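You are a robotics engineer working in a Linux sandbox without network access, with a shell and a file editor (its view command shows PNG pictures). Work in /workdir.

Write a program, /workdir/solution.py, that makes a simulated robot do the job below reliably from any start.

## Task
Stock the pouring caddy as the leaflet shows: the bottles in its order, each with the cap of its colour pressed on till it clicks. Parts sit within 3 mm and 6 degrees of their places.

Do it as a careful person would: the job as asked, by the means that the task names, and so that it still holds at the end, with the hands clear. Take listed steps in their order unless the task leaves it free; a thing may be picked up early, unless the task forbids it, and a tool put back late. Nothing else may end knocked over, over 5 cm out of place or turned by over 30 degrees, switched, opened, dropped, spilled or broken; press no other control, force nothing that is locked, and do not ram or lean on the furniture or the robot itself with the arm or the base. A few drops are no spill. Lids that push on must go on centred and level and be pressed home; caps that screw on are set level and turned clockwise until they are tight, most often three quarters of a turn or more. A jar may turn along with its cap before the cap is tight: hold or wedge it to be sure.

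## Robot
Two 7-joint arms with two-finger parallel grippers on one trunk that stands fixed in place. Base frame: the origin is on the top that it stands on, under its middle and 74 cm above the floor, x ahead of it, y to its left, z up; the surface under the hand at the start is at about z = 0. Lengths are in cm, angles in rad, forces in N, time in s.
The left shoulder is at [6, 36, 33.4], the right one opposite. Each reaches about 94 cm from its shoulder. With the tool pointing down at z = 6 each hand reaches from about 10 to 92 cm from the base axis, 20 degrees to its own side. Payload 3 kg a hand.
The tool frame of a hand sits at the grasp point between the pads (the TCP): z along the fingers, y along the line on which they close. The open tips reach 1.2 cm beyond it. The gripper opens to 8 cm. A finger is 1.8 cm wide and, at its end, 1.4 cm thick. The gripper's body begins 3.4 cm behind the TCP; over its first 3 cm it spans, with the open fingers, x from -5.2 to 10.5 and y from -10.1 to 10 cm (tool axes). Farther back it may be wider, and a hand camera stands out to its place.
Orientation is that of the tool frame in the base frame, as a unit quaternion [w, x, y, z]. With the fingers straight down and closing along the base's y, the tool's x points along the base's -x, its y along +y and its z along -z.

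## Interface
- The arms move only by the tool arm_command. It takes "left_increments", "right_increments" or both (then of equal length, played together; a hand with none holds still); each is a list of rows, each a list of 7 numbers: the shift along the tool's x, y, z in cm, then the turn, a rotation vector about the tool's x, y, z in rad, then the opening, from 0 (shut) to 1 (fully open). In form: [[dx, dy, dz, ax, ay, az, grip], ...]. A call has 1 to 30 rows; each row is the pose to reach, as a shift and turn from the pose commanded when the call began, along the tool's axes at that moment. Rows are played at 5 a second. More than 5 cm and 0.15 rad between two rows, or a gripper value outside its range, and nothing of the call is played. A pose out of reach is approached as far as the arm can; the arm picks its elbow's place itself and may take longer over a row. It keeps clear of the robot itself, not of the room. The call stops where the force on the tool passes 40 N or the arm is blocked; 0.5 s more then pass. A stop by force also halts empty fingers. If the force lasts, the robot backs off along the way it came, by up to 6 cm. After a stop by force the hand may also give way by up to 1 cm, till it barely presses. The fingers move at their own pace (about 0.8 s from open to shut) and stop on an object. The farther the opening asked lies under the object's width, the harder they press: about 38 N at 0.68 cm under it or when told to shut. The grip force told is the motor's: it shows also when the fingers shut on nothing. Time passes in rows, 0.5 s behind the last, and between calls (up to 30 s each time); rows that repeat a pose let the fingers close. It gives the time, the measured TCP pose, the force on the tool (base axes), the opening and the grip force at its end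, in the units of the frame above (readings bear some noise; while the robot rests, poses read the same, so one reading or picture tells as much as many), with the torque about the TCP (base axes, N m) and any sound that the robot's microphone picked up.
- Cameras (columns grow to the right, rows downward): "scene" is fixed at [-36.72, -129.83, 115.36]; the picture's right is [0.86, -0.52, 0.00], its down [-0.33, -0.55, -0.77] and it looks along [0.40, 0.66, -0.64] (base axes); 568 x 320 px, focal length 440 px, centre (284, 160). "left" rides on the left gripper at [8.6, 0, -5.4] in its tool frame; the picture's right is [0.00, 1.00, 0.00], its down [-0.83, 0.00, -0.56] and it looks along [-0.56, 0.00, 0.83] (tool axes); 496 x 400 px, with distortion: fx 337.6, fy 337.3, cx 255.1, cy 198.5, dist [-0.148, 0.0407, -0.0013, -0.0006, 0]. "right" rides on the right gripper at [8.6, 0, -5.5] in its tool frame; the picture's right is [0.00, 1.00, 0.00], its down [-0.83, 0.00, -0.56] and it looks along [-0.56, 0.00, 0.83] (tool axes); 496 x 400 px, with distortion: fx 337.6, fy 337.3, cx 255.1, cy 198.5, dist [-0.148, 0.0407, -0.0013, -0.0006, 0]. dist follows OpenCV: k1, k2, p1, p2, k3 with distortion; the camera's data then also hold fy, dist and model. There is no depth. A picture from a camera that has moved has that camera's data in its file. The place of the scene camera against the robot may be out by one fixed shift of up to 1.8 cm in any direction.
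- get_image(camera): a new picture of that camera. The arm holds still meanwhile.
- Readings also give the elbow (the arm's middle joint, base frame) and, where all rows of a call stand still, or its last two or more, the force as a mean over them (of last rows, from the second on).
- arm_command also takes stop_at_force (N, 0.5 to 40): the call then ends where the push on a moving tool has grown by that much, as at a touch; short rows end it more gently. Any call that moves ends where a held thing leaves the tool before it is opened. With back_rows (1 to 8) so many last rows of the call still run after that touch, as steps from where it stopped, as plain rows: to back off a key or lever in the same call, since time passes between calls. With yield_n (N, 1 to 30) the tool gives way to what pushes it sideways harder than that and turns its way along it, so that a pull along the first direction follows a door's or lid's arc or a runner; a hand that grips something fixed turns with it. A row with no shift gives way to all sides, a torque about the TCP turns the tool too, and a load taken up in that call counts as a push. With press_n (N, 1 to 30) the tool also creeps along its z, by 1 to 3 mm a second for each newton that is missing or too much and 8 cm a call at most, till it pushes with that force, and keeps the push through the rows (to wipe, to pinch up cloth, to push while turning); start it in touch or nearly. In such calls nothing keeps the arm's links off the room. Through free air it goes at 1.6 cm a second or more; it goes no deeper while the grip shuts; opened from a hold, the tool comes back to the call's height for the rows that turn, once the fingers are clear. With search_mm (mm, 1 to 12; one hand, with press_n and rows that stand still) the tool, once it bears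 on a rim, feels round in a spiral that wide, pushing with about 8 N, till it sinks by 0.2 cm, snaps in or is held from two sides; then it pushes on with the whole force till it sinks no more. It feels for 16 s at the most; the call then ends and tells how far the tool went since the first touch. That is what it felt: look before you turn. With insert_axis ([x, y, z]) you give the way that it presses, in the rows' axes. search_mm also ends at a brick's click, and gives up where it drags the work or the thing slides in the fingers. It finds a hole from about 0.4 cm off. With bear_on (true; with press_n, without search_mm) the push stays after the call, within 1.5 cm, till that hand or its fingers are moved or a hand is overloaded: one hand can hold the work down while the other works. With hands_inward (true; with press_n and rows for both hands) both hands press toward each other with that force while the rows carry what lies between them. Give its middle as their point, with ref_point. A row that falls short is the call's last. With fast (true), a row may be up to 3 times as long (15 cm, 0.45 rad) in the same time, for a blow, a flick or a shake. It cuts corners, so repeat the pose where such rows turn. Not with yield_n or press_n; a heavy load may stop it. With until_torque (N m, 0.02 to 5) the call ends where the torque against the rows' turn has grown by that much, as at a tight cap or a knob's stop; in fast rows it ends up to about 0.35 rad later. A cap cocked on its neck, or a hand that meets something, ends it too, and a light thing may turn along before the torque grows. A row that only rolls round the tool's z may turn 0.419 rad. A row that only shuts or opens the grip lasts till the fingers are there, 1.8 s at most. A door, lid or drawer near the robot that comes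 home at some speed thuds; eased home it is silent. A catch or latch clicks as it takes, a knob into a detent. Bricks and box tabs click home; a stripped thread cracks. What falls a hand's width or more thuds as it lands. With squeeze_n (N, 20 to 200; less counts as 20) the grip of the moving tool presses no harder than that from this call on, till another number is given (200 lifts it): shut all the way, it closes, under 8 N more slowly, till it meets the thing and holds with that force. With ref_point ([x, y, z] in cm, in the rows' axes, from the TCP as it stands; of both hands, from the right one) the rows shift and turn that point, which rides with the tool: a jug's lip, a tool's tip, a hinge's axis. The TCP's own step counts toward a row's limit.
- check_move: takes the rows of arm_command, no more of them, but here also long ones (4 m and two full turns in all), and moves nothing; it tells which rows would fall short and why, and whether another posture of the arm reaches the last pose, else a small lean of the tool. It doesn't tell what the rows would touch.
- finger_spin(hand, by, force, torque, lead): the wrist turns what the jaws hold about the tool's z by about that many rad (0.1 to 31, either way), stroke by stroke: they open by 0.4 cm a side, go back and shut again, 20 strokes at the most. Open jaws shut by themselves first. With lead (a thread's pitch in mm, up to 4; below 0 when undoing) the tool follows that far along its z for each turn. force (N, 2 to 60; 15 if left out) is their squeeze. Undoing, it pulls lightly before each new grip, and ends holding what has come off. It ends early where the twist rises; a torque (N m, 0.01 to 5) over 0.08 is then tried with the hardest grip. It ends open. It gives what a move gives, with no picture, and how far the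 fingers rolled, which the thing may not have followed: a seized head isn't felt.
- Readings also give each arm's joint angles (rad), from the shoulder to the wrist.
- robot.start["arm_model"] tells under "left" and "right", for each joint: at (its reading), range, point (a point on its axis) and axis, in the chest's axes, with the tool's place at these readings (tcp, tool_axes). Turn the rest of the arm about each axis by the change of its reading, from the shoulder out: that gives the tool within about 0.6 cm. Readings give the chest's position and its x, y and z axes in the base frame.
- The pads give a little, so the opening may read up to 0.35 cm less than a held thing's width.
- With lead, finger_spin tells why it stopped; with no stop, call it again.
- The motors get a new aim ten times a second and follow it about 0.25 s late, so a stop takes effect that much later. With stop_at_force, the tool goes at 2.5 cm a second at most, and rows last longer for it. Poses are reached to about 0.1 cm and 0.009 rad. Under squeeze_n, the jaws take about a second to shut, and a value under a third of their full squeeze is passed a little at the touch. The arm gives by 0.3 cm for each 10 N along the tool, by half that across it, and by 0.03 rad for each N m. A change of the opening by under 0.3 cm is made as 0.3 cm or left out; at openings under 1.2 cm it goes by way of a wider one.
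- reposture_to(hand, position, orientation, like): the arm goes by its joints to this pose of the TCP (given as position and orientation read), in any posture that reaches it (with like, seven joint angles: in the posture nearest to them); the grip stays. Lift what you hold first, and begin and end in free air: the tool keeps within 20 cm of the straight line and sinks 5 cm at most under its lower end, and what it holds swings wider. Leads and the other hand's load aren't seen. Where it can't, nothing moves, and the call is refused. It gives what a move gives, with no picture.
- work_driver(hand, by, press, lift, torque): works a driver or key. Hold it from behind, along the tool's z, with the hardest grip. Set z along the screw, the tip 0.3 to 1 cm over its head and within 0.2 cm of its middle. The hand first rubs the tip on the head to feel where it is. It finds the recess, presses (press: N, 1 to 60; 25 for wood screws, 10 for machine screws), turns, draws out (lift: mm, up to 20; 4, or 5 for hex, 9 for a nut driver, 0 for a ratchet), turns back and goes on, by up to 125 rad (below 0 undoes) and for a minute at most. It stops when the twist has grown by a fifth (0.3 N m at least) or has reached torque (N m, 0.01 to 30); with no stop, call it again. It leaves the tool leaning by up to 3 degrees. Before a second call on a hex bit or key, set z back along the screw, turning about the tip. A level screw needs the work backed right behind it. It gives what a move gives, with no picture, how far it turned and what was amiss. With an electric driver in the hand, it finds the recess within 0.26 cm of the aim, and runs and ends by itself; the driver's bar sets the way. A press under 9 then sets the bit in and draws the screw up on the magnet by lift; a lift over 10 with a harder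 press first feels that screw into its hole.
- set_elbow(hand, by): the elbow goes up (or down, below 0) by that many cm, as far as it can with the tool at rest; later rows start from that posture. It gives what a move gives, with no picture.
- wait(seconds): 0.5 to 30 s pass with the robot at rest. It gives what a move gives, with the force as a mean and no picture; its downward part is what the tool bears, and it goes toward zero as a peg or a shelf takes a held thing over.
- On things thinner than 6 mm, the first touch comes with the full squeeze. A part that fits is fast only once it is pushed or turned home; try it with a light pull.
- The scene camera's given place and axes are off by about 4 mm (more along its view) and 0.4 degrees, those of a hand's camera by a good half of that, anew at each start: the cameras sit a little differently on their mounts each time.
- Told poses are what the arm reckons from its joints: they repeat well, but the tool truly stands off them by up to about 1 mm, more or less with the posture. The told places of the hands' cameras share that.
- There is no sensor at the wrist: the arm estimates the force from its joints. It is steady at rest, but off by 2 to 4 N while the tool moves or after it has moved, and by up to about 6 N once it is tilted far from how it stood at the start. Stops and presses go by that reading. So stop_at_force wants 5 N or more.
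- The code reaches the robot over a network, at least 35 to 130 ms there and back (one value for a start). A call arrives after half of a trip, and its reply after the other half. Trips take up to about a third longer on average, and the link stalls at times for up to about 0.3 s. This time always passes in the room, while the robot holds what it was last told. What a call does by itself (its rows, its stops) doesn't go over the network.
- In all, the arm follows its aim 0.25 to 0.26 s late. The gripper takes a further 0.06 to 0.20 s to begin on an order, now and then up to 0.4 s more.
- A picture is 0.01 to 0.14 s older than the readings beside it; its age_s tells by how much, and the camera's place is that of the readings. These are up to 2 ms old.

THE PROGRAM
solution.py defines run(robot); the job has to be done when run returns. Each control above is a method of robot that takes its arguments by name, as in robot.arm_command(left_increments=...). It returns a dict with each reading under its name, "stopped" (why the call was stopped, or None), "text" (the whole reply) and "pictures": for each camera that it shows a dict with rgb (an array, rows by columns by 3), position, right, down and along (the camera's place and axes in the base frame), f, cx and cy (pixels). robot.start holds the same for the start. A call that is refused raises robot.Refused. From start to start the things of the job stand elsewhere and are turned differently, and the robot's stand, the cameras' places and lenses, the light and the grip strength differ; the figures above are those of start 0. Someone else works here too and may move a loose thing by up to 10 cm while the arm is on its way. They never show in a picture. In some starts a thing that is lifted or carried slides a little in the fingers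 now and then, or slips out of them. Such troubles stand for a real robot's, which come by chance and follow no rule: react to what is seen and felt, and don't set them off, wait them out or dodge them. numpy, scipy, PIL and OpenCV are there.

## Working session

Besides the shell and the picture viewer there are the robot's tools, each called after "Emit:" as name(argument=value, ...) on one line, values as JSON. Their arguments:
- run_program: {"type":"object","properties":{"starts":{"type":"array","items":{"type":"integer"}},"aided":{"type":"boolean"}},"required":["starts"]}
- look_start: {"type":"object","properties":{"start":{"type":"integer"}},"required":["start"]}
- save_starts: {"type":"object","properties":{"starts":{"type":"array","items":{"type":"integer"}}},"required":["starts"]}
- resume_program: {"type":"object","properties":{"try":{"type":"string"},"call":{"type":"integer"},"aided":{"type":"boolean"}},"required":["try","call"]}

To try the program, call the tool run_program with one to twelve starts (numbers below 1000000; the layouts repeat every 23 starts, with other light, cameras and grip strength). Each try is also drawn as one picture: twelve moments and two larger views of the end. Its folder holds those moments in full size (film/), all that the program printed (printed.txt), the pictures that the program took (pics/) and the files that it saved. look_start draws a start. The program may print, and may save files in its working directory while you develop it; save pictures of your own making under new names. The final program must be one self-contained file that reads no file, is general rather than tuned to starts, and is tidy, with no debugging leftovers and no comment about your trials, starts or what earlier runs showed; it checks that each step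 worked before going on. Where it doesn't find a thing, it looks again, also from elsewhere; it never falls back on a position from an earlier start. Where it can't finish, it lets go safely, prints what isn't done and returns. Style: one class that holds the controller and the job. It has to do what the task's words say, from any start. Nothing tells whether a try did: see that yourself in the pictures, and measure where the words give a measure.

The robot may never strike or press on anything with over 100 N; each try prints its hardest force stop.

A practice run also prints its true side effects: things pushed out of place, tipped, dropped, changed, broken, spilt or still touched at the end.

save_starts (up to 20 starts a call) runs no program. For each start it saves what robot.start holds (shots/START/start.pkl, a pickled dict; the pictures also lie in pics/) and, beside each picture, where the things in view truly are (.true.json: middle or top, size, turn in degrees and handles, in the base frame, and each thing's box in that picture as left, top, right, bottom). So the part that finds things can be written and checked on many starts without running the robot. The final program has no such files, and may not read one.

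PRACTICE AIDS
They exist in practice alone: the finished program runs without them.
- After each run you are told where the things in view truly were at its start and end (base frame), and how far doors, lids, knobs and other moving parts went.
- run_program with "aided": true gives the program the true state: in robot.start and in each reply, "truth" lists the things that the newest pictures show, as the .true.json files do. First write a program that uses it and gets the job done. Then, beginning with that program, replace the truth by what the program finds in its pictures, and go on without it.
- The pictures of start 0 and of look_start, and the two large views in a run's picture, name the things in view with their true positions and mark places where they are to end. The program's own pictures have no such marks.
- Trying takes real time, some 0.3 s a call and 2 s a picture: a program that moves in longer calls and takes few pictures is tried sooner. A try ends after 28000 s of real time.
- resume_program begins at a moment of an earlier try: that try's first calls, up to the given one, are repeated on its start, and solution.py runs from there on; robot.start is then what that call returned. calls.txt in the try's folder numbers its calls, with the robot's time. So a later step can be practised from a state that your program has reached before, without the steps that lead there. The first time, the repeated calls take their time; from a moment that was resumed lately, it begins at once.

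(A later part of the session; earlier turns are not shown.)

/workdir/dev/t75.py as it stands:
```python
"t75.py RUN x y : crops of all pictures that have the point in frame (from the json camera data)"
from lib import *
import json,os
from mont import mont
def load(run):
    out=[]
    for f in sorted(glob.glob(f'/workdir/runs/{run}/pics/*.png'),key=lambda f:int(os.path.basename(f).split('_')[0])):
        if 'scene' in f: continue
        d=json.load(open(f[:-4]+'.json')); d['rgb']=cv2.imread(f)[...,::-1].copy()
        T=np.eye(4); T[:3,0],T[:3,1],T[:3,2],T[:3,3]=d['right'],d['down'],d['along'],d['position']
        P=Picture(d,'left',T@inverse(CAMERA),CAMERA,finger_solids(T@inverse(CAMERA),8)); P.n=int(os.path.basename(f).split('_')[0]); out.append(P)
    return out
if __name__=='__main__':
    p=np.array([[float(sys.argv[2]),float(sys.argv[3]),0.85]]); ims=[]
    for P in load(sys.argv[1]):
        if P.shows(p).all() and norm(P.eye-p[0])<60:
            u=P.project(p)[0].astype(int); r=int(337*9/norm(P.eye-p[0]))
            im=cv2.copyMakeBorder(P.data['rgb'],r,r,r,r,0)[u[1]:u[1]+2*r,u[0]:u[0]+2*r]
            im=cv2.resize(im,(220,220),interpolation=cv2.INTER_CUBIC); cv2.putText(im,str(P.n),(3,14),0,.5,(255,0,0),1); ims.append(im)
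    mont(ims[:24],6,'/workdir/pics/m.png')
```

```bash
cd /workdir; wc -l src/*.py; ls dev | head -100; ls runs | tail -20; cat dev/t96.py; cat dev/t77.py
```

```text
   160 src/10_geometry.py
   175 src/20_arms.py
   278 src/30_kit.py
   388 src/40_vision.py
   252 src/50_motion.py
   290 src/60_seeing.py
   418 src/70_handling.py
   111 src/80_job.py
  2072 total
all.py
armev.pkl
b.sh
base.py
build.py
capaims.pkl
d1.py
data.py
dims.py
e1.py
e10.py
e2.py
e3.py
e4.py
e5.py
e8.py
e9.py
ed.py
ed1.py
f.py
gaps.pkl
h.py
hook.py
ins.py
kin.py
lib.py
lint.py
meas.py
mont.py
mounts.pkl
p.sh
postures.pkl
q.py
rec.py
sb.py
sl.py
slips.py
st.py
t1.py
t10.py
t11.py
t12.py
t13.py
t14.py
t15.py
t16.py
t17.py
t18.py
t19.py
t2.py
t20.py
t21.py
t22.py
t23.py
t24.py
t25.py
t26.py
t27.py
t28.py
t29.py
t3.py
t30.py
t31.py
t32.py
t33.py
t34.py
t35.py
t36.py
t37.py
t38.py
t39.py
t4.py
t40.py
t40.sh
t41.py
t42.py
t43.py
t44.py
t45.py
t46.py
t5.py
t50.py
t51.py
t52.py
t53.py
t54.py
t55.py
t56.py
t57.py
t58.py
t59.py
t6.py
t60.py
t61.py
t62.py
t63.py
t64.py
t65.py
t66.py
t67.py
025_start54
026_start45
027_start49
027_start50
027_start52
027_start58
027_start59
027_start60
027_start64
027_start65
027_start66
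027_start67
028_start50
028_start52
028_start58
028_start60
028_start64
028_start65
028_start66
028_start67
"t96.py RUN call k idx [x,y,z,rest] : locate on the last k pictures"
from v import *
import time
def loc(run,n,k,idx,truth=None):
    R=Run(run); c=R.world(n); shots=[s for s in R.shots if s<=n][-k:]; P=[R.picture(s) for s in shots]
    st=R.states[max(s for s in R.states if s<=n)]; T=c.things
    c.done,c.last_seen={T[i] for i in st['done']},{T[i]:replace(T[i],pose=v if v.ndim>1 else shift(*v-T[i].shape.middle)) for i,v in st['last_seen'].items()}
    c.free=1; c.room_solids=[Solid(*s) for s in st['room']]; c.grid=table_grid(st['grid'][0],st['grid'][1]+CELL/2)
    t=c.stock[idx]; t.pose=None; last=c.last_seen[t].middle
    if truth: d=P[-1].data; last=np.array(d["position"])-np.array(d["along"])*d["position"][2]/d["along"][2]
    global sight_fallen
    import lib; out=[]; old=lib.sight_fallen
    def spy(*a): out.append(old(*a)); return out[-1]
    lib.sight_fallen=spy; t0=time.time()
    c.locate(t,P,table_grid(last[:2]-24,last[:2]+24)); lib.sight_fallen=old
    f=out[-1]; g=replace(t,pose=f.pose)
    print(run,n,t,'score %.2f'%f.score,g.middle,'lean %.0f'%np.degrees(lean(f.pose)),'noted',t.pose is not None,'last',last,'%.0fs'%(time.time()-t0))
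    return c,t,P,g
if __name__=='__main__':
    for a in sys.argv[1:]: loc(*eval(a))
"t77.py RUNS... : replay the survey's vision; margins of true against false sightings"
from v import *
import t75,time
NAMES={"caddy":"pouring caddy","split cup":"split cup","divider":"cup divider","stirrer":"paint stirrer","measuring cup":"measuring cup","strainer":"flower strainer","canvas":"small black canvas"}
def survey_set(name):
    R=Run(name); end=min(R.states); ns=[n for n in R.shots if n<=end]; mount=R.notes[ns[-1]]['mount']
    Ps=[R.picture(n) for n in ns]
    for P in Ps: P.mount=mount[P.hand]
    T=[t for n in [0]+ns for t in (R.log[n][2].get('truth') or [])]
    return R,Ps,T,R.world(ns[-1])
def replay(name):
    R,Ps,T,c=survey_set(name); st=R.states[min(R.states)]
    for t in c.things: t.pose=t.base=None
    c.caddy.pose=st['things'][0][0]; y=c.caddy.middle[1]; c.grid=table_grid((-6,y-70),(80,y+70)); near=c.grid[20:-25,40:-30]
    c.leaflet.pose=st['things'][2][0]; c.spot_rack(Ps,near); out={}
    f=c.sight_resting
    def g(thing,*a): out[thing]=f(thing,*a); return out[thing]
    c.sight_resting=g; c.spot_stock(Ps,near); res=[]
    for thing,(b,r) in out.items():
        k=c.things.index(thing); ref=st['things'][k][0]
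        nm=NAMES.get(thing.shape.name) or f"{thing.colour} {'paint bottle' if thing.shape is BOTTLE else 'spout cap'}"
        tr=[t['centre'] for t in T if t['name']==nm]
        e=norm(carry(b.pose,[thing.shape.middle])[0]-tr[0]) if tr and b.pose is not None else 0
        res.append((str(thing)+(' WRONG' if e>1 else ''),b.score/thing.shape.sure,r.score/thing.shape.sure))
    return res
if __name__=='__main__':
    for name in sys.argv[1:]:
        for d in sorted(glob.glob(f'/workdir/runs/{name}_start*')):
            if os.path.exists(d+'/rec.pkl'):
                try: res=replay(os.path.basename(d))
                except Exception as e: print(d,repr(e)); continue
                print(os.path.basename(d),' | '.join(f'{n} {g:.1f}/{b:.1f}' for n,g,b in res if g<1.25 or b>0.55*g or 'WRONG' in n),flush=True)
```

```bash
cd /workdir; cat src/10_geometry.py src/20_arms.py src/30_kit.py
```

```text
"""Stocks the pouring caddy as its leaflet shows.

Lengths are in cm, angles in rad, forces in N. A pose is a 4 x 4 matrix. The file has four
layers: rigid motions and solids, the arms' geometry, the kit's shapes with the vision that
fits them to pictures, and the class that drives the robot through the job.
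"""
import heapq
import itertools
from collections import defaultdict, namedtuple
from contextlib import suppress
from dataclasses import dataclass, field, replace
from functools import cached_property, lru_cache

import cv2
import numpy as np
from scipy import ndimage
from scipy.spatial.transform import Rotation

# ------------------------------------------------------------------ rigid motions and solids

UP = np.array([0.0, 0.0, 1.0])


def shift(x=0.0, y=0.0, z=0.0):
    pose = np.eye(4)
    pose[:3, 3] = x, y, z
    return pose


def shifts(vectors):
    """The poses of an array of shifts."""
    poses = np.tile(np.eye(4), np.shape(vectors)[:-1] + (1, 1))
    poses[..., :3, 3] = vectors
    return poses


def turn(axis, angle):
    """A turn about "x", "y" or "z"; an array of angles gives an array of poses."""
    i, j = {"x": (1, 2), "y": (2, 0), "z": (0, 1)}[axis]
    pose = np.tile(np.eye(4), np.shape(angle) + (1, 1))
    pose[..., i, i] = pose[..., j, j] = np.cos(angle)
    pose[..., j, i] = np.sin(angle)
    pose[..., i, j] = -np.sin(angle)
    return pose


def motion(six):
    """The pose of a shift and a rotation vector; rows of them give an array of poses."""
    six = np.array(six, float)
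    pose = shifts(six[..., :3])
    pose[..., :3, :3] = Rotation.from_rotvec(six[..., 3:]).as_matrix()
    return pose


def six_of(pose):
    return np.r_[pose[:3, 3], Rotation.from_matrix(pose[:3, :3]).as_rotvec()]


def inverse(pose):
    return np.linalg.inv(pose)


def carry(pose, points):
    """Points moved by a pose, or by each of an array of poses."""
    return np.asarray(points, float) @ np.swapaxes(pose[..., :3, :3], -1, -2) + pose[..., None, :3, 3]


def norm(vectors):
    return np.linalg.norm(vectors, axis=-1)


def unit(vectors):
    return vectors / np.maximum(norm(vectors), 1e-9)[..., None]


def around(count):
    return np.arange(count) * 2 * np.pi / count


def heading(vector):
    return np.arctan2(vector[1], vector[0])


def lean(pose):
    """The angle between a pose's z and the vertical."""
    return np.arccos(np.clip(pose[..., 2, 2], -1, 1))


# A box, or a cylinder about its z, grown all round by pad.
Solid = namedtuple("Solid", "pose half round pad", defaults=(False, 0.0))


def box(low, high, pose=np.eye(4)):
    low, high = np.array(low, float), np.array(high, float)
    return Solid(pose @ shift(*(low + high) / 2), (high - low) / 2)


def drum(radius, low, high, pose=np.eye(4)):
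    return box((-radius, -radius, low), (radius, radius, high), pose)._replace(round=True)


def floor_at(level):
    return box((-200, -200, -50), (200, 200, level))


def balls(spheres):
    return [Solid(shift(*sphere[:3]), np.zeros(3), False, sphere[3]) for sphere in spheres]


def sphere_gap(centres, radii, others, other_radii):
    """For each row the least gap between two sets of spheres."""
    squares = (centres ** 2).sum(2)[:, :, None] + (others ** 2).sum(2)[:, None] - 2 * centres @ np.swapaxes(others, 1, 2)
    return (np.sqrt(np.abs(squares)) - radii[:, None] - other_radii).min((1, 2), initial=Solids.FAR)


class Solids:
    """A set of solids that answers distance and line-of-sight questions."""
    FAR = 5.0

    def __init__(self, solids):
        poses, self.half, self.round, self.pad = (np.array(column) for column in zip(*solids))
        self.axes, self.middle = poses[:, :3, :3], poses[:, :3, 3]
        self.bound = norm(self.half) + self.pad

    def room(self, centres, radii):
        """The least gap to the solids, up to FAR, for each row of spheres."""
        if centres.size > 40000 and len(centres) > 1:
            return np.concatenate([self.room(half, radii) for half in np.array_split(centres, 2)])
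        points = centres.reshape(-1, 3)
        radii = np.broadcast_to(radii, centres.shape[:-1]).ravel()
        apart = (points ** 2).sum(1)[:, None] + (self.middle ** 2).sum(1) - 2 * points @ self.middle.T
        i, j = np.nonzero(apart < (radii[:, None] + self.bound + self.FAR) ** 2)
        local = np.abs(np.einsum("nab,na->nb", self.axes[j], points[i] - self.middle[j]))
        out = local - self.half[j]
        is_round = self.round[j]
        out[is_round, 0] = norm(local[is_round, :2]) - self.half[j[is_round], 0]
        out[is_round, 1] = -99.0
        gaps = norm(np.maximum(out, 0)) + np.minimum(out.max(1), 0) - self.pad[j] - radii[i]
        least = np.full(len(centres), self.FAR)
        np.minimum.at(least, i // centres.shape[1], gaps)
        return least

    def hide(self, eye, points, grow=0.0):
        """Which points the solids hide from the eye."""
        rays = points - eye
        to_middle = self.middle - eye
        along = np.clip(rays @ to_middle.T / (rays ** 2).sum(1)[:, None], 0, 1)
        miss = (to_middle ** 2).sum(1) - 2 * along * (rays @ to_middle.T) + along ** 2 * (rays ** 2).sum(1)[:, None]
        i, j = np.nonzero(miss < (self.bound + grow) ** 2)
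        start = np.einsum("nab,na->nb", self.axes[j], -to_middle[j])
        way = np.einsum("nab,na->nb", self.axes[j], rays[i]) + 1e-9
        half = self.half[j] + (self.pad[j] + grow)[:, None]
        ends = np.sort([(-half - start) / way, (half - start) / way], axis=0)
        enter, leave = np.maximum(ends[0].max(1), 0), np.minimum(ends[1].min(1), 1)
        nearest = np.clip(-(start * way)[:, :2].sum(1) / (way[:, :2] ** 2).sum(1), enter, leave)
        off_axis = norm(start[:, :2] + nearest[:, None] * way[:, :2])
        hit = (enter < leave) & (~self.round[j] | (off_axis < half[:, 0]))
        return np.bincount(i[hit], minlength=len(points)) > 0


# ---------------------------------------------------------------------------------- the arms

HANDS = ("left", "right")
OTHER = {"left": "right", "right": "left"}
ARM_FOOT = {"left": shift(6, 36, 0.1), "right": shift(6, -36, 0.1)}
# The left arm is the mirror image of the right one, which the following figures describe.
MIRROR = {"left": np.diag([1.0, -1, 1, 1]), "right": np.eye(4)}
# Each link's frame in that of the link before, and how joint readings map to their turns.
LINK_STEPS = [shift(*offset) @ turn("x", twist * np.pi / 2) for offset, twist in (
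    ((0, 0, 33.3), 0), ((0, 0, 0), -1), ((0, -31.6, 0), 1), ((8.25, 0, 0), 1),
    ((-8.25, 38.4, 0), -1), ((0, 0, 0), 1), ((8.8, 0, 0), 1))]
JOINT_SIGN = np.array([1, 1, 1, -1, 1, -1, 1])
JOINT_ZERO = np.pi * np.array([0, 0, 0, 0, 0, 1, 0.25])
TOOL_STEP = shift(z=20.72) @ turn("z", 0.75 * np.pi)
JOINT_LOW = np.array([-2.86, -1.72, -2.86, 0.45, -2.86, -0.57, -3.64])
JOINT_HIGH = np.array([2.86, 1.72, 2.86, 3.03, 2.86, 2.45, 2.07])
# Out of the way, pointing sideways, with the shoulder's housing set along x or along y.
PARKS = np.array([[-1.3, -0.1, 0, 1.9, 0, 1.3, -0.8], [0, -0.2, -1.4, 1.9, 0, 1.3, -0.8]])
DRAWN_IN = np.array([0, -0.25, 0, 2.3, 0, 1.2, 0])  # The hand is high and near, whichever way the arm points.
DOWN = turn("y", np.pi)
CAMERA = shift(8.57, 0, -5.54) @ turn("y", -0.5974) @ turn("z", np.pi / 2)
FULL_GAP = 8.0


def beads(start, end, radius, count):
    return [(*point, radius) for point in np.linspace(start, end, count)]


LINK_SPHERES = {
    1: [(0, 0, -15.9, 5.5), (0, 0, -11.2, 4.9), (0, -1.1, -6.4, 4.8), (0, -3.2, -2.1, 5.7), (0, -8, 1.5, 5.7), (0, -3, 0, 5.6)],
    2: [(0, -1.7, 7.5, 6.1), (0, -3.4, 4.4, 6.0), (0, -7, 1.9, 5.8)] + beads((0, -11, 0), (0, -19, 0), 5.8, 3),
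    3: beads((0, 0, -12), (0, 0, -8), 5.8, 2) + beads((3, 2, -4), (8.25, 6, 0), 5.8, 3),
    4: beads((0, 0, 6), (-5, 4, 2), 5.8, 3) + beads((-8.25, 8, 0), (-8.25, 12, 0), 5.8, 2),
    5: (beads((0, 0, -26), (0, 2, -20), 5.8, 3) + beads((0, 6, -16), (0, 6.3, -13), 4.2, 2)
        + beads((0, 6, -8.9), (0, 7.4, -4.6), 3.4, 2) + [(0, 4, 0, 5.1), (0, 8.1, 0.6, 4.8)]),
    6: [(-1.7, -1.2, 0.9, 5.2), (5, 0, 0, 5.3)] + beads((9, -2.9, 0), (8.4, 4.4, 0), 4.6, 3)}
HAND_SPHERES = np.array(
    beads((0, 0, -13.3), (0, 0, -16), 4.6, 2) + beads((0, -6.8, -12.7), (0, 6.8, -12.7), 2.2, 5)
    + [bead for z in (-5.8, -8.0, -10.0) for bead in beads((0, -8, z), (0, 8, z), 2.3, 9)]
    + [bead for x in (-1.1, 1.1) for bead in beads((x, -9.2, -4.45), (x, 9.2, -4.45), 1.05, 13)]
    + [bead for y in (-0.9, 0.9) for bead in beads((-4.3, y, -5.2), (-4.3, y, -7.4), 1.15, 3)]
    + beads((3.5, 0, -9.1), (7.2, 0, -7.6), 0.9, 3) + [(9.2, 0, -6.6, 2.1)])
FINGER_SPHERES = np.array(
    [(x, y, z, 0.48) for x in (-0.45, 0.45) for y in (0.48, 0.95) for z in (0.72, -0.05)]
    + [(x, 0.7, 1.1, 0.1) for x in (-0.8, 0.8)]
    + [(x, y, z, r) for x in (-0.4, 0.4) for y, z, r in ((1.4, -1.0, 0.6), (1.9, -1.9, 0.7))] + [(0, 1.8, -2.8, 1.0)])
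# The arms' feet and columns, and the camera mast between them.
TRUNK = [solid for foot in ARM_FOOT.values() for solid in (
    drum(7.3, 0, 4, foot), drum(6.1, 0, 20, foot),
    box((-15.5, -9.5, 0), (1, 9.5, 1.5), foot), box((-14, -7.5, 0), (0, 7.5, 11), foot))] + [
    drum(4.9, 0, 8), box((-11, -2.8, 8), (7.5, 2.8, 11.2)), box((-45, -2.5, 11), (2.5, 2.5, 110))]
# The robot will not bring a hand or a link within this berth of its other links, or of a zone round each foot.
BERTH = 1.75
FOOT_ZONES = [drum(8.9, 0, 14.1, foot)._replace(pad=BERTH) for foot in ARM_FOOT.values()]


def link_frames(hand, postures):
    """For each posture the frames of the seven links (1 to 7) and of the tool (8)."""
    turns = turn("z", np.atleast_2d(postures) * JOINT_SIGN + JOINT_ZERO)
    frames = [np.broadcast_to(ARM_FOOT[hand] @ MIRROR[hand], (len(turns), 4, 4))]
    for joint, step in enumerate(LINK_STEPS):
        frames.append(frames[-1] @ step @ turns[:, joint])
    return np.stack(frames + [frames[-1] @ TOOL_STEP @ MIRROR[hand]], axis=1)


def tool_at(hand, posture):
    return link_frames(hand, posture)[0, 8]


def link_spheres(frames, links):
    spheres = [np.array(LINK_SPHERES[link]) for link in links]
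    centres = [carry(frames[:, link], own[:, :3]) for link, own in zip(links, spheres)]
    return np.concatenate(centres, axis=1), np.concatenate(spheres)[:, 3]


def finger_spheres(gap):
    finger = FINGER_SPHERES + (0, gap / 2, 0, 0)
    return np.vstack([finger, finger * (1, -1, 1, 1)])


def hand_spheres(gap):
    return np.vstack([HAND_SPHERES, finger_spheres(gap)])


def arm_solids(hand, posture, ahead=1.2):
    """The links, and the gripper as a box that ends so far ahead of the TCP."""
    frames = link_frames(hand, posture)
    centres, radii = link_spheres(frames, LINK_SPHERES)
    return balls(np.c_[centres[0], radii]) + [box((-5.3, -10.3, -18), (11, 10.3, ahead), frames[0, 8])]


def finger_solids(tool, gap):
    return [box(low, high, tool @ turn("z", side) @ shift(y=gap / 2)) for side in (0, np.pi) for low, high in (
        ((-0.9, 0, -0.55), (0.9, 1.4, 1.2)), ((-1, 0.7, -1.6), (1, 2.3, -0.55)), ((-1.05, 0, -3.4), (1.05, 2.7, -1.6)))]


def outer_room(frames, spheres, solids):
    """For each posture the gap from the arm, with a margin, and from the tool's spheres to the solids."""
    return np.minimum(solids.room(*link_spheres(frames, range(2, 7))) - 0.8, solids.room(carry(frames[:, 8], spheres[:, :3]), spheres[:, 3]))


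def inner_room(frames, spheres, zones):
    """For each posture the gap beyond the berth from the arm to itself and to the zones; a load needs no berth."""
    bare = len(HAND_SPHERES) + 2 * len(FINGER_SPHERES)
    (upper, upper_radii), (wrist, wrist_radii) = link_spheres(frames, (1, 2)), link_spheres(frames, (5, 6))
    gripper, radii = carry(frames[:, 8], spheres[:, :3]), spheres[:, 3] + BERTH * (np.arange(len(spheres)) < bare)
    far, far_radii = np.hstack([wrist[:, 3:], gripper]), np.r_[wrist_radii[3:] + BERTH, radii]
    return np.min([sphere_gap(far, far_radii, upper, upper_radii), sphere_gap(gripper[:, 7:], spheres[7:, 3], wrist[:, :5], wrist_radii[:5]),
                   zones.room(gripper[:, :bare], spheres[:bare, 3]), zones.room(*link_spheres(frames, range(3, 7)))], axis=0)


def arm_room(hand, postures, spheres, solids, zones=None):
    """For each posture the room to spare; that toward the robot's own berth counts double, since it does no harm to meet it."""
    frames = link_frames(hand, postures)
    return np.minimum(outer_room(frames, spheres, solids), 2 * inner_room(frames, spheres, zones) if zones else np.inf)


def limit_room(postures):
    return np.minimum(postures - JOINT_LOW, JOINT_HIGH - postures)


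def solve_postures(hand, tools, steps=65):
    """The postures that reach each tool pose, sampled over the last joint: (postures, pose index)."""
    last = np.linspace(-2.8, 2.8, steps)
    wrist = (MIRROR[hand] @ tools @ MIRROR[hand] @ inverse(TOOL_STEP))[:, None] @ inverse(LINK_STEPS[6] @ turn("z", last))
    index, last = np.repeat(np.arange(len(tools)), steps), np.tile(last, len(tools))
    wrist = wrist.reshape(-1, 4, 4)
    shoulder = np.einsum("nab,na->nb", wrist[:, :3, :3], (ARM_FOOT["right"] @ LINK_STEPS[0])[:3, 3] - wrist[:, :3, 3])
    upper, fore = np.hypot(31.6, 8.25), np.hypot(38.4, 8.25)
    with np.errstate(invalid="ignore"):
        elbow = (np.arccos((upper ** 2 + fore ** 2 - norm(shoulder) ** 2) / (2 * upper * fore))
                 - np.pi - np.arctan(8.25 / 31.6) - np.arctan(8.25 / 38.4))
        across = 8.25 - 8.25 * np.cos(elbow) - 31.6 * np.sin(elbow)
        along = 8.25 * np.sin(elbow) - 31.6 * np.cos(elbow) - 38.4
        roll = np.arcsin(shoulder[:, 2] / across)
    real = np.isfinite(roll)
    index, last, wrist, shoulder, elbow, across, along, roll = (
        values[real] for values in (index, last, wrist, shoulder, elbow, across, along, roll))
    found = []
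    for fifth in (roll, np.pi - roll):
        sixth = np.arctan2(along, across * np.cos(fifth)) - np.arctan2(shoulder[:, 1], shoulder[:, 0])
        chain = LINK_STEPS[3] @ turn("z", elbow) @ LINK_STEPS[4] @ turn("z", fifth) @ LINK_STEPS[5] @ turn("z", sixth)
        axes = wrist[:, :3, :3] @ np.swapaxes(chain[:, :3, :3], 1, 2)
        for side in (1, -1):
            found.append(np.c_[np.arctan2(side * axes[:, 1, 2], side * axes[:, 0, 2]), side * lean(axes),
                               np.arctan2(side * axes[:, 2, 1], -side * axes[:, 2, 0]), elbow, fifth, sixth, last])
    middle = (JOINT_LOW + JOINT_HIGH) / 2
    postures = ((np.vstack(found) - JOINT_ZERO) * JOINT_SIGN - middle + np.pi) % (2 * np.pi) - np.pi + middle
    allowed = limit_room(postures).min(1) > 0.04
    return postures[allowed], np.tile(index, 4)[allowed]


def posture_cost(postures, start):
    """Low for postures that are near the start, far from the limits and not contorted."""
    return (0.5 * np.abs(postures - start).max(-1) + 1.5 * np.exp(-limit_room(postures) / 0.12).sum(-1)
            + np.abs(postures) @ (0.05, 0.1, 0.25, 0, 0.15, 0, 0))


def follow(hand, postures, legs):
    """For each posture those through which the tool reaches its pose of each leg in turn, and how many legs it can follow."""
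< truncated lines 321-340 >
...= namedtuple("Part", "points colour light", defaults=("own", 0))
# A way to hold a thing: the tool's pose in the thing's frame and the width between the pads.
# In a loose grip the thing may twist, so that is good only for taking it to a handier place.
Grip = namedtuple("Grip", "pose width cost loose", defaults=(False,))
# A hollow thing has the same outline in so many poses turned about its y. Its mouth tells them apart:
# the points on its rim are lighter by more than shade than those inside or, with none given, than the table.
Mouth = namedtuple("Mouth", "twins rim inside shade", defaults=(0.15,))
ROUND = 24
UPRIGHT, ON_SIDE, ON_FACE, ON_HEAD = np.eye(4), turn("y", -np.pi / 2), turn("x", np.pi / 2), turn("y", np.pi)
ACROSS = turn("z", np.pi / 2)


def lathe(*profile, at=(0, 0)):
    return np.array([(at[0] + r * np.cos(a), at[1] + r * np.sin(a), z) for r, z in profile for a in around(32)])


def block(width, depth, *heights, at=(0, 0)):
    return np.array([(at[0] + i * width / 2, at[1] + j * depth / 2, z) for i in (-1, 1) for j in (-1, 1) for z in heights])


def border(width, depth, height):
    """Points round a rectangle."""
    ring = lathe((1, 0))
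    return ring / np.abs(ring).max(1, keepdims=True) * (width / 2, depth / 2, 0) + height * UP


def blade(*profile):
    """A 3 mm plate in the xz plane, from half widths and heights."""
    return np.array([(i * half, j * 0.15, z) for half, z in profile for i in (-1, 1) for j in (-1, 1)])


def grips(width, *ways, cost=0.0, frame=UPRIGHT):
    """Grips that close along y, from (tilt in degrees toward x, TCP x, TCP z), each with the camera on either side."""
    return [Grip(frame @ shift(x, 0, z) @ turn("y", np.radians(tilt)) @ DOWN @ turn("z", side), width, cost + min(abs(tilt) / 15, 3))
            for tilt, x, z in ways for side in (0, np.pi)]


def all_round(width, *spots, frame=UPRIGHT):
    """Grips on each of the spots (x, z), tilted from above to below."""
    return grips(width, *((tilt, x, z) for tilt in range(0, 181, 15) for x, z in spots), cost=2, frame=frame)


def edge_grips(width, *heights):
    """Grips across a plate at those heights, so shallow that the fingertips' lowest corners stay clear of what it lies on."""
    ways = [(tilt, 1.2 * np.sin(a) + 0.9 * abs(np.cos(a)) - 0.09, z + 1.2 * np.cos(a) - 0.9 * np.sin(a) * np.sign(90 - tilt))
            for tilt in (10, 25, 40, 45, 52, 60, 90, 120, 135) for a in [np.radians(tilt)] for z in heights]
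    return grips(width, *ways, cost=2, frame=ACROSS)


def opening_for(grip):
    return max(grip.width + 0.9, 1.3)


def is_over_table(tools, grip):
    """In which of the tool poses the hand points downward and is clear of the table."""
    spheres = hand_spheres(opening_for(grip))
    return (tools[:, 2, 2] < -0.4) & ((carry(tools, spheres[:, :3])[..., 2] - spheres[:, 3]).min(1) > 0.05)


def with_load(spheres, thing, grip):
    own = thing.shape.spheres
    return np.vstack([spheres, np.c_[carry(inverse(grip.pose), own[:, :3]), own[:, 3]]])


@dataclass(frozen=True, eq=False)
class Shape:
    """A kind of thing, in a frame that stands on the middle of its foot as it does in the caddy."""
    name: str
    parts: list
    solids: list
    spins: int = 2       # Turns about z under which it looks the same.
    grips: list = ()
    lies: list = (UPRIGHT,)  # How it can rest on a table, the usual way first.
    entry: float = 2.1   # Height over its seat at which it starts to slide in.
    drop: float = 0.5    # Height over its seat at which it may be let go.
    sure: float = 0.15   # Score from which a sighting of it counts,
    chance: float = 0.0  # and the score that stray edges may give it in its empty seat.
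    spares: list = ()    # More grips, for when it has fallen over or is hemmed in.
    squeeze: int = 200
    lever: float = 9.0   # Gripped farther than this to the side of its middle, it pivots by its weight.
    corner: tuple = ()   # For sharp edges: x and y of the corner that goes in first, negated for a socket,
    cant: float = 0.7    # and how much lower than the far side that corner is held.
    mouth: Mouth = None

    @cached_property
    def points(self):
        return np.vstack([part.points for part in self.parts])

    @cached_property
    def middle(self):
        return (self.points.min(0) + self.points.max(0)) / 2

    @cached_property
    def radius(self):
        return norm(self.points - self.middle).max()

    @cached_property
    def clearing(self):
        """How far a hand goes straight up from it, or with it, before it may go sideways."""
        return max(self.entry, 1.8) + 0.8

    @cached_property
    def probes(self):
        """Points spread through its first part."""
        points = self.parts[0].points
        return points[np.random.default_rng(0).integers(len(points), size=(60, 3))].mean(1)

    @cached_property
    def skin(self):
        """Its outermost points and some between them."""
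        rng = np.random.default_rng(0)
        pairs, shares = self.points[rng.integers(len(self.points), size=(2, 120))], rng.uniform(size=(120, 1))
        return np.vstack([self.points[::1 + len(self.points) // 80], shares * pairs[0] + (1 - shares) * pairs[1]])

    @cached_property
    def turns(self):
        return turn("z", around(self.spins))

    @cached_property
    def spare_grips(self):
        """The spares in which the open hand is clear of the thing."""
        hands = [hand_spheres(opening_for(grip)) for grip in self.spares]
        return [grip for grip, hand in zip(self.spares, hands) if Solids(self.solids).room(carry(grip.pose[None], hand[:, :3]), hand[:, 3]) > 0.2]

    @cached_property
    def ways_in(self):
        """For each corner that can lead: that corner, and the poses over the rim that edge it in.

        They are: canted above the opening, the corner dipped into it, the corner pressed against
        the opening's sides, upright, and centred.
        """
        ways, dip = [], 0.65 * self.cant
        for spin, side in itertools.product(self.turns[::max(self.spins // 12, 1)], (1, -1)):
            half = np.array([side * self.corner[0], self.corner[1], 0])
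            corner, slope, outward = carry(spin, [half * np.sign(self.corner[0]), np.divide(
                self.cant / 2 * np.sign(self.corner[0]), half, out=np.zeros(3), where=half != 0), np.sign(half)])
            canted = shift(*corner) @ motion(np.r_[0, 0, 0, np.cross(UP, slope)]) @ shift(*-corner)
            steps = shifts([out * outward - depth * UP for out, depth in ((-0.3, -0.3), (-0.3, dip), (0.2, dip), (0.2, dip + 0.25), (0, dip + 0.45))])
            ways.append((corner, steps @ ([canted] * 3 + [UPRIGHT] * 2)))
        return ways

    @cached_property
    def rests(self):
        """Its poses on a table, with its middle over the origin."""
        centred = [pose @ shift(*-self.middle) for pose in self.lies]
        return [shift(z=-carry(pose, self.points)[:, 2].min()) @ pose for pose in centred]

    def best_rest(self, grip):
        """The index of the first rest in which a hand with that grip is clear of the table."""
        return next((index for index, rest in enumerate(self.rests) if is_over_table(rest @ self.turns @ grip.pose, grip).any()), len(self.rests))

    @cached_property
    def spheres(self):
        half = self.points.max(0) - self.middle
        radius = half.min() if half.min() > 0.5 else 0.6
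        spots = [np.linspace(radius - size, size - radius, int(np.ceil(size / radius - 0.1))) if size > 1.1 * radius else [0] for size in half]
        return np.array([(*self.middle + spot, 1.15 * radius + 0.1) for spot in itertools.product(*spots)])


ORDER = ("green", "red", "yellow", "purple", "orange", "blue")
DECK, FLOOR, RACK_TOP = 3.2, 1.1, 2.5
SURFACES = np.array([0, RACK_TOP, DECK])
PITCH = 5.4
WELLS = [(PITCH * (index - 2.5), 4.2) for index in range(6)]
POCKET, CUP_HOLE, STRAINER_HOLE, POST = (-11.8, -3.4), (-3.6, -3.4), (3.2, -3.4), (10.0, -3.4)
SLOTS = [(15.5, -1.6), (15.5, -5.2)]
RIBS = (-1.3, 1.3)
RACK_SLOTS = [shift(u, 0, 0.5) @ turn("z", np.pi / 2) for u in (-7.5, -2.5, 2.5, 7.5)]

CADDY = Shape(
    "caddy",
    [Part(block(35.6, 15, 0, DECK), light=-1), Part(block(35.6, 15, DECK), None), Part(block(3.18, 3.18, 4.2, at=POST), None, 1),
     Part(block(7.94, 5.14, DECK, at=POCKET), None), *(Part(block(1.87, 0.42, DECK, at=at), None, -1) for at in SLOTS),
     *(Part(lathe((r, DECK), at=at), None) for at, r in [(CUP_HOLE, 1.96), (STRAINER_HOLE, 1.25)] + [(at, 1.85) for at in WELLS])],
    [box((x0, y0, 0), (x1, y1, top)) for x0, x1, y0, y1, top in (
        (-7.83, 17.8, -7.5, 7.5, DECK), (-17.8, -7, -0.83, 7.5, DECK), (-17.8, -7, -7.5, -5.97, DECK), (-17.8, -15.77, -7.5, 0, DECK),
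        (-17.8, -7, -7.5, 0, FLOOR), (8.4, 11.6, -5, -1.8, 4.2))], spins=1, sure=0.3)
LEAFLET = Shape("leaflet", [Part(block(15, 42, 0, at=(7.5, 0)))], [box((0, -21.5, 0), (13, 21.5, 30.5), turn("y", np.pi / 6))])
RACK = Shape("rack", [Part(block(19, 6, RACK_TOP), None), Part(block(19, 6, 0, RACK_TOP), None, -1)],
             [box((-9.5, -3, 0), (9.5, 3, RACK_TOP))], spins=1)
BOTTLE = Shape(
    "bottle",
    [Part(lathe((1.7, 0), (1.8, 0.15), (1.8, 6.0), (1.65, 6.5), (1.2, 7.0))),
     Part(lathe((1.13, 7.0), (1.13, 8.0)), "white"), Part(lathe((0.48, 8.0), (0.2, 9.8)), "white")],
    [drum(1.8, 0, 6.4), drum(1.4, 6.4, 7), drum(1.13, 7, 8), drum(0.4, 8, 9.8)], ROUND,
    grips(2.26, (0, 0, 8.25), (20, 0.2, 8.45), (35, 0.4, 8.5)) + grips(3.6, (45, 0.3, 5.5), cost=1), [UPRIGHT, ON_SIDE], sure=0.11,
    spares=grips(2.26, (50, 0.4, 8.4), (63, 0.4, 8.3), cost=2) + all_round(3.6, (0.3, 1.5), (0.3, 3.5), (0.3, 5.5)), squeeze=20, lever=3.0)
CAP = Shape(
    "cap", [Part(lathe((0.85, 0), (0.85, 2.15), (0.65, 2.4))), Part(lathe((0.85, 0), (0.85, 2.15)), None)], [drum(0.85, 0, 2.4)], ROUND,
    grips(1.7, (0, 0, 1.9), (45, 0.75, 1.55), (90, 0.5, 1.2), (122, 0.72, 0.2), (180, 0, 0.5)),
    [ON_SIDE, UPRIGHT, ON_HEAD], entry=1.8, drop=0, sure=0.29, mouth=Mouth(2, lathe((0.65, 0)), lathe((0.2, 0))))
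SPLIT_CUP = Shape(
    "split cup", [Part(block(5, 7.8, 0, 5), None), Part(block(5, 7.8, 5), None, 1)],
    [box((-2.5, -3.9, 0), (2.5, 3.9, 0.3))] + [box(low, high, turn("z", side)) for side in (0, np.pi) for low, high in (
        ((2.2, -3.9, 0), (2.5, 3.9, 5)), ((-2.5, 3.6, 0), (2.5, 3.9, 5)))],
    grips=grips(0.3, (0, 0, 4.7), *((side * tilt, side * x, 4.9) for tilt, x in ((20, 0.4), (40, 0.8)) for side in (-1, 1)), frame=shift(y=3.75)),
    lies=[UPRIGHT, ON_SIDE, ON_FACE, ON_HEAD], sure=0.3, corner=(2.5, 3.9), mouth=Mouth(4, border(4.7, 7.5, 5), border(3.4, 6.2, 5)),
    spares=all_round(5, (0, 0.5), (0, 4.5), (2.9, 0.6), (2.9, 4.4), frame=ACROSS))
DIVIDER = Shape(
    "divider", [Part(blade((2.15, 0), (2.15, 4.9), (1.1, 6.6)))], [box((-2.15, -0.15, 0), (2.15, 0.15, 5.7)), box((-1.4, -0.15, 5.7), (1.4, 0.15, 6.6))],
    grips=grips(0.3, (0, 0, 6.3)) + grips(0.3, (12, 2.2, 5.4), (18, 2.1, 5.6), (25, 2.0, 5.8), (35, 1.7, 6.1), cost=0.5),
    lies=[ON_FACE], entry=4.7, drop=3.5, corner=(2.15, 0), spares=edge_grips(4.3, 4.3))
STIRRER = Shape(
    "stirrer", [Part(block(1.8, 0.3, 0, 11.5), None)], [box((-0.9, -0.15, 0), (0.9, 0.15, 11.5))],
    grips=grips(0.3, *((tilt, 0, 10.6) for tilt in (0, 20, 40, 60))) + grips(1.8, (0, 0, 10.6), (20, 0, 10.6), (40, 0, 10.6), cost=2, frame=ACROSS),
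    lies=[ON_FACE], sure=0.3, chance=0.42, corner=(0.9, 0), cant=0.6, spares=edge_grips(1.8, 10.5, 6.5, 1.0))
CANVAS = Shape(
    "canvas", [Part(block(5, 5, 0, 1.8), None, -1)], [box((-2.5, -2.5, 0), (2.5, 2.5, 1.8))], 4,
    grips(5, (0, 0, 1.45), (0, 1.2, 1.7), (20, 0, 1.7), (20, 1.2, 1.7), (35, 0.8, 1.7), (50, 0.8, 1.7)), [UPRIGHT, ON_SIDE, ON_HEAD],
    entry=1.0, drop=0, sure=0.2, corner=(-1.65, -1.65), cant=0.45, mouth=Mouth(2, border(4.1, 4.1, 0), np.zeros((0, 3)), -0.45),
    spares=all_round(5, (0, 0.3), (2.1, 0.3), (2.1, 1.5)), squeeze=30)
STRAINER = Shape(
    "strainer", [Part(lathe((2.4, 4.4), (2.4, 5.3))), Part(lathe((1.1, 0), (1.2, 0.2), (1.2, 2.4)))],
    [drum(1.2, 0, 2.6), drum(1.8, 2.6, 4.0), drum(2.4, 4.0, 5.3)], ROUND, grips(4.8, (0, 0, 5.1), (20, 0, 5.2), (35, 0, 5.2), (50, 0, 5.2)),
    [UPRIGHT, turn("y", -1.29), turn("y", -2.0), ON_HEAD],  # Let go in the third way, it tips over into the second.
    spares=all_round(4.8, (0.2, 4.85)) + all_round(2.4, (0.2, 0.6)), squeeze=20)
MEASURING_CUP = Shape(
    "measuring cup", [Part(lathe((1.9, 0), (1.9, 4.8)))], [drum(1.9, 0, 4.8)], ROUND,
    grips(3.8, (0, 0, 4.4), (20, 0, 4.4), (35, 0, 4.4), (50, 0, 4.4)), [UPRIGHT, ON_SIDE, ON_HEAD],
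    sure=0.2, corner=(1.9, 0), mouth=Mouth(2, lathe((1.76, 4.8)), lathe((1.2, 4.8)), 0.03),
    spares=all_round(3.8, (0.3, 0.4), (0.3, 2.4), (0.3, 4.4)), squeeze=20)
PLATES = (DIVIDER, STIRRER)
PAD_PROFILE = [(0.947, -0.589)] + [(0.377 + 0.57 * np.cos(a), 0.566 + 0.57 * np.sin(a)) for a in np.linspace(0, np.pi / 2, 5)]
PADS = Shape("open pads", [Part(np.array([(i * x, side * y, z) for x, z in PAD_PROFILE for i in (-1, 1) for y in (4.04, 4.91)]), None, -1)
                           for side in (-1, 1)], [])


@dataclass(eq=False)
class Thing:
    shape: Shape
    colour: str
    pose: np.ndarray = None   # None while it is lost or in a hand.
    host: "Thing" = None      # What it belongs in or on,
    seat: np.ndarray = None   # and where, in that thing's frame.
    base: "Thing" = None      # What it is in or on now.

    def __str__(self):
        return f"{self.colour} {self.shape.name}"

    @property
    def middle(self):
        return carry(self.pose, [self.shape.middle])[0]

    @property
    def probes(self):
        return carry(self.pose, self.shape.probes)

    @property
    def solids(self):
        return [solid._replace(pose=self.pose @ solid.pose) for solid in self.shape.solids]

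    @property
    def is_level(self):
        """Tells if it is taken to lie in one of its rests."""
        return np.isclose(np.array(self.shape.lies)[:, 2, 2], self.pose[2, 2], 0, 1e-6).any()

    @property
    def goal(self):
        return self.host.pose @ self.seat


def stock_list(caddy):
    """The things that go into the caddy, in the order of the leaflet's steps."""
    def thing(shape, colour, host, at, height, angle=0.0):
        return Thing(shape, colour, None, host, shift(*at, height) @ turn("z", angle))

    bottles = [thing(BOTTLE, colour, caddy, well, FLOOR) for colour, well in zip(ORDER, WELLS)]
    cup = thing(SPLIT_CUP, "white", caddy, POCKET, FLOOR, np.pi / 2)
    return [*bottles, *(thing(CAP, bottle.colour, bottle, (0, 0), 8.0) for bottle in bottles),
            cup, *(thing(DIVIDER, "teal", cup, (0, rib), 0.3) for rib in RIBS),
            thing(CANVAS, "black", caddy, POST, DECK), thing(STRAINER, "pink", caddy, STRAINER_HOLE, FLOOR),
            thing(MEASURING_CUP, "sky", caddy, CUP_HOLE, FLOOR), *(thing(STIRRER, "birch", caddy, slot, FLOOR) for slot in SLOTS)]
```

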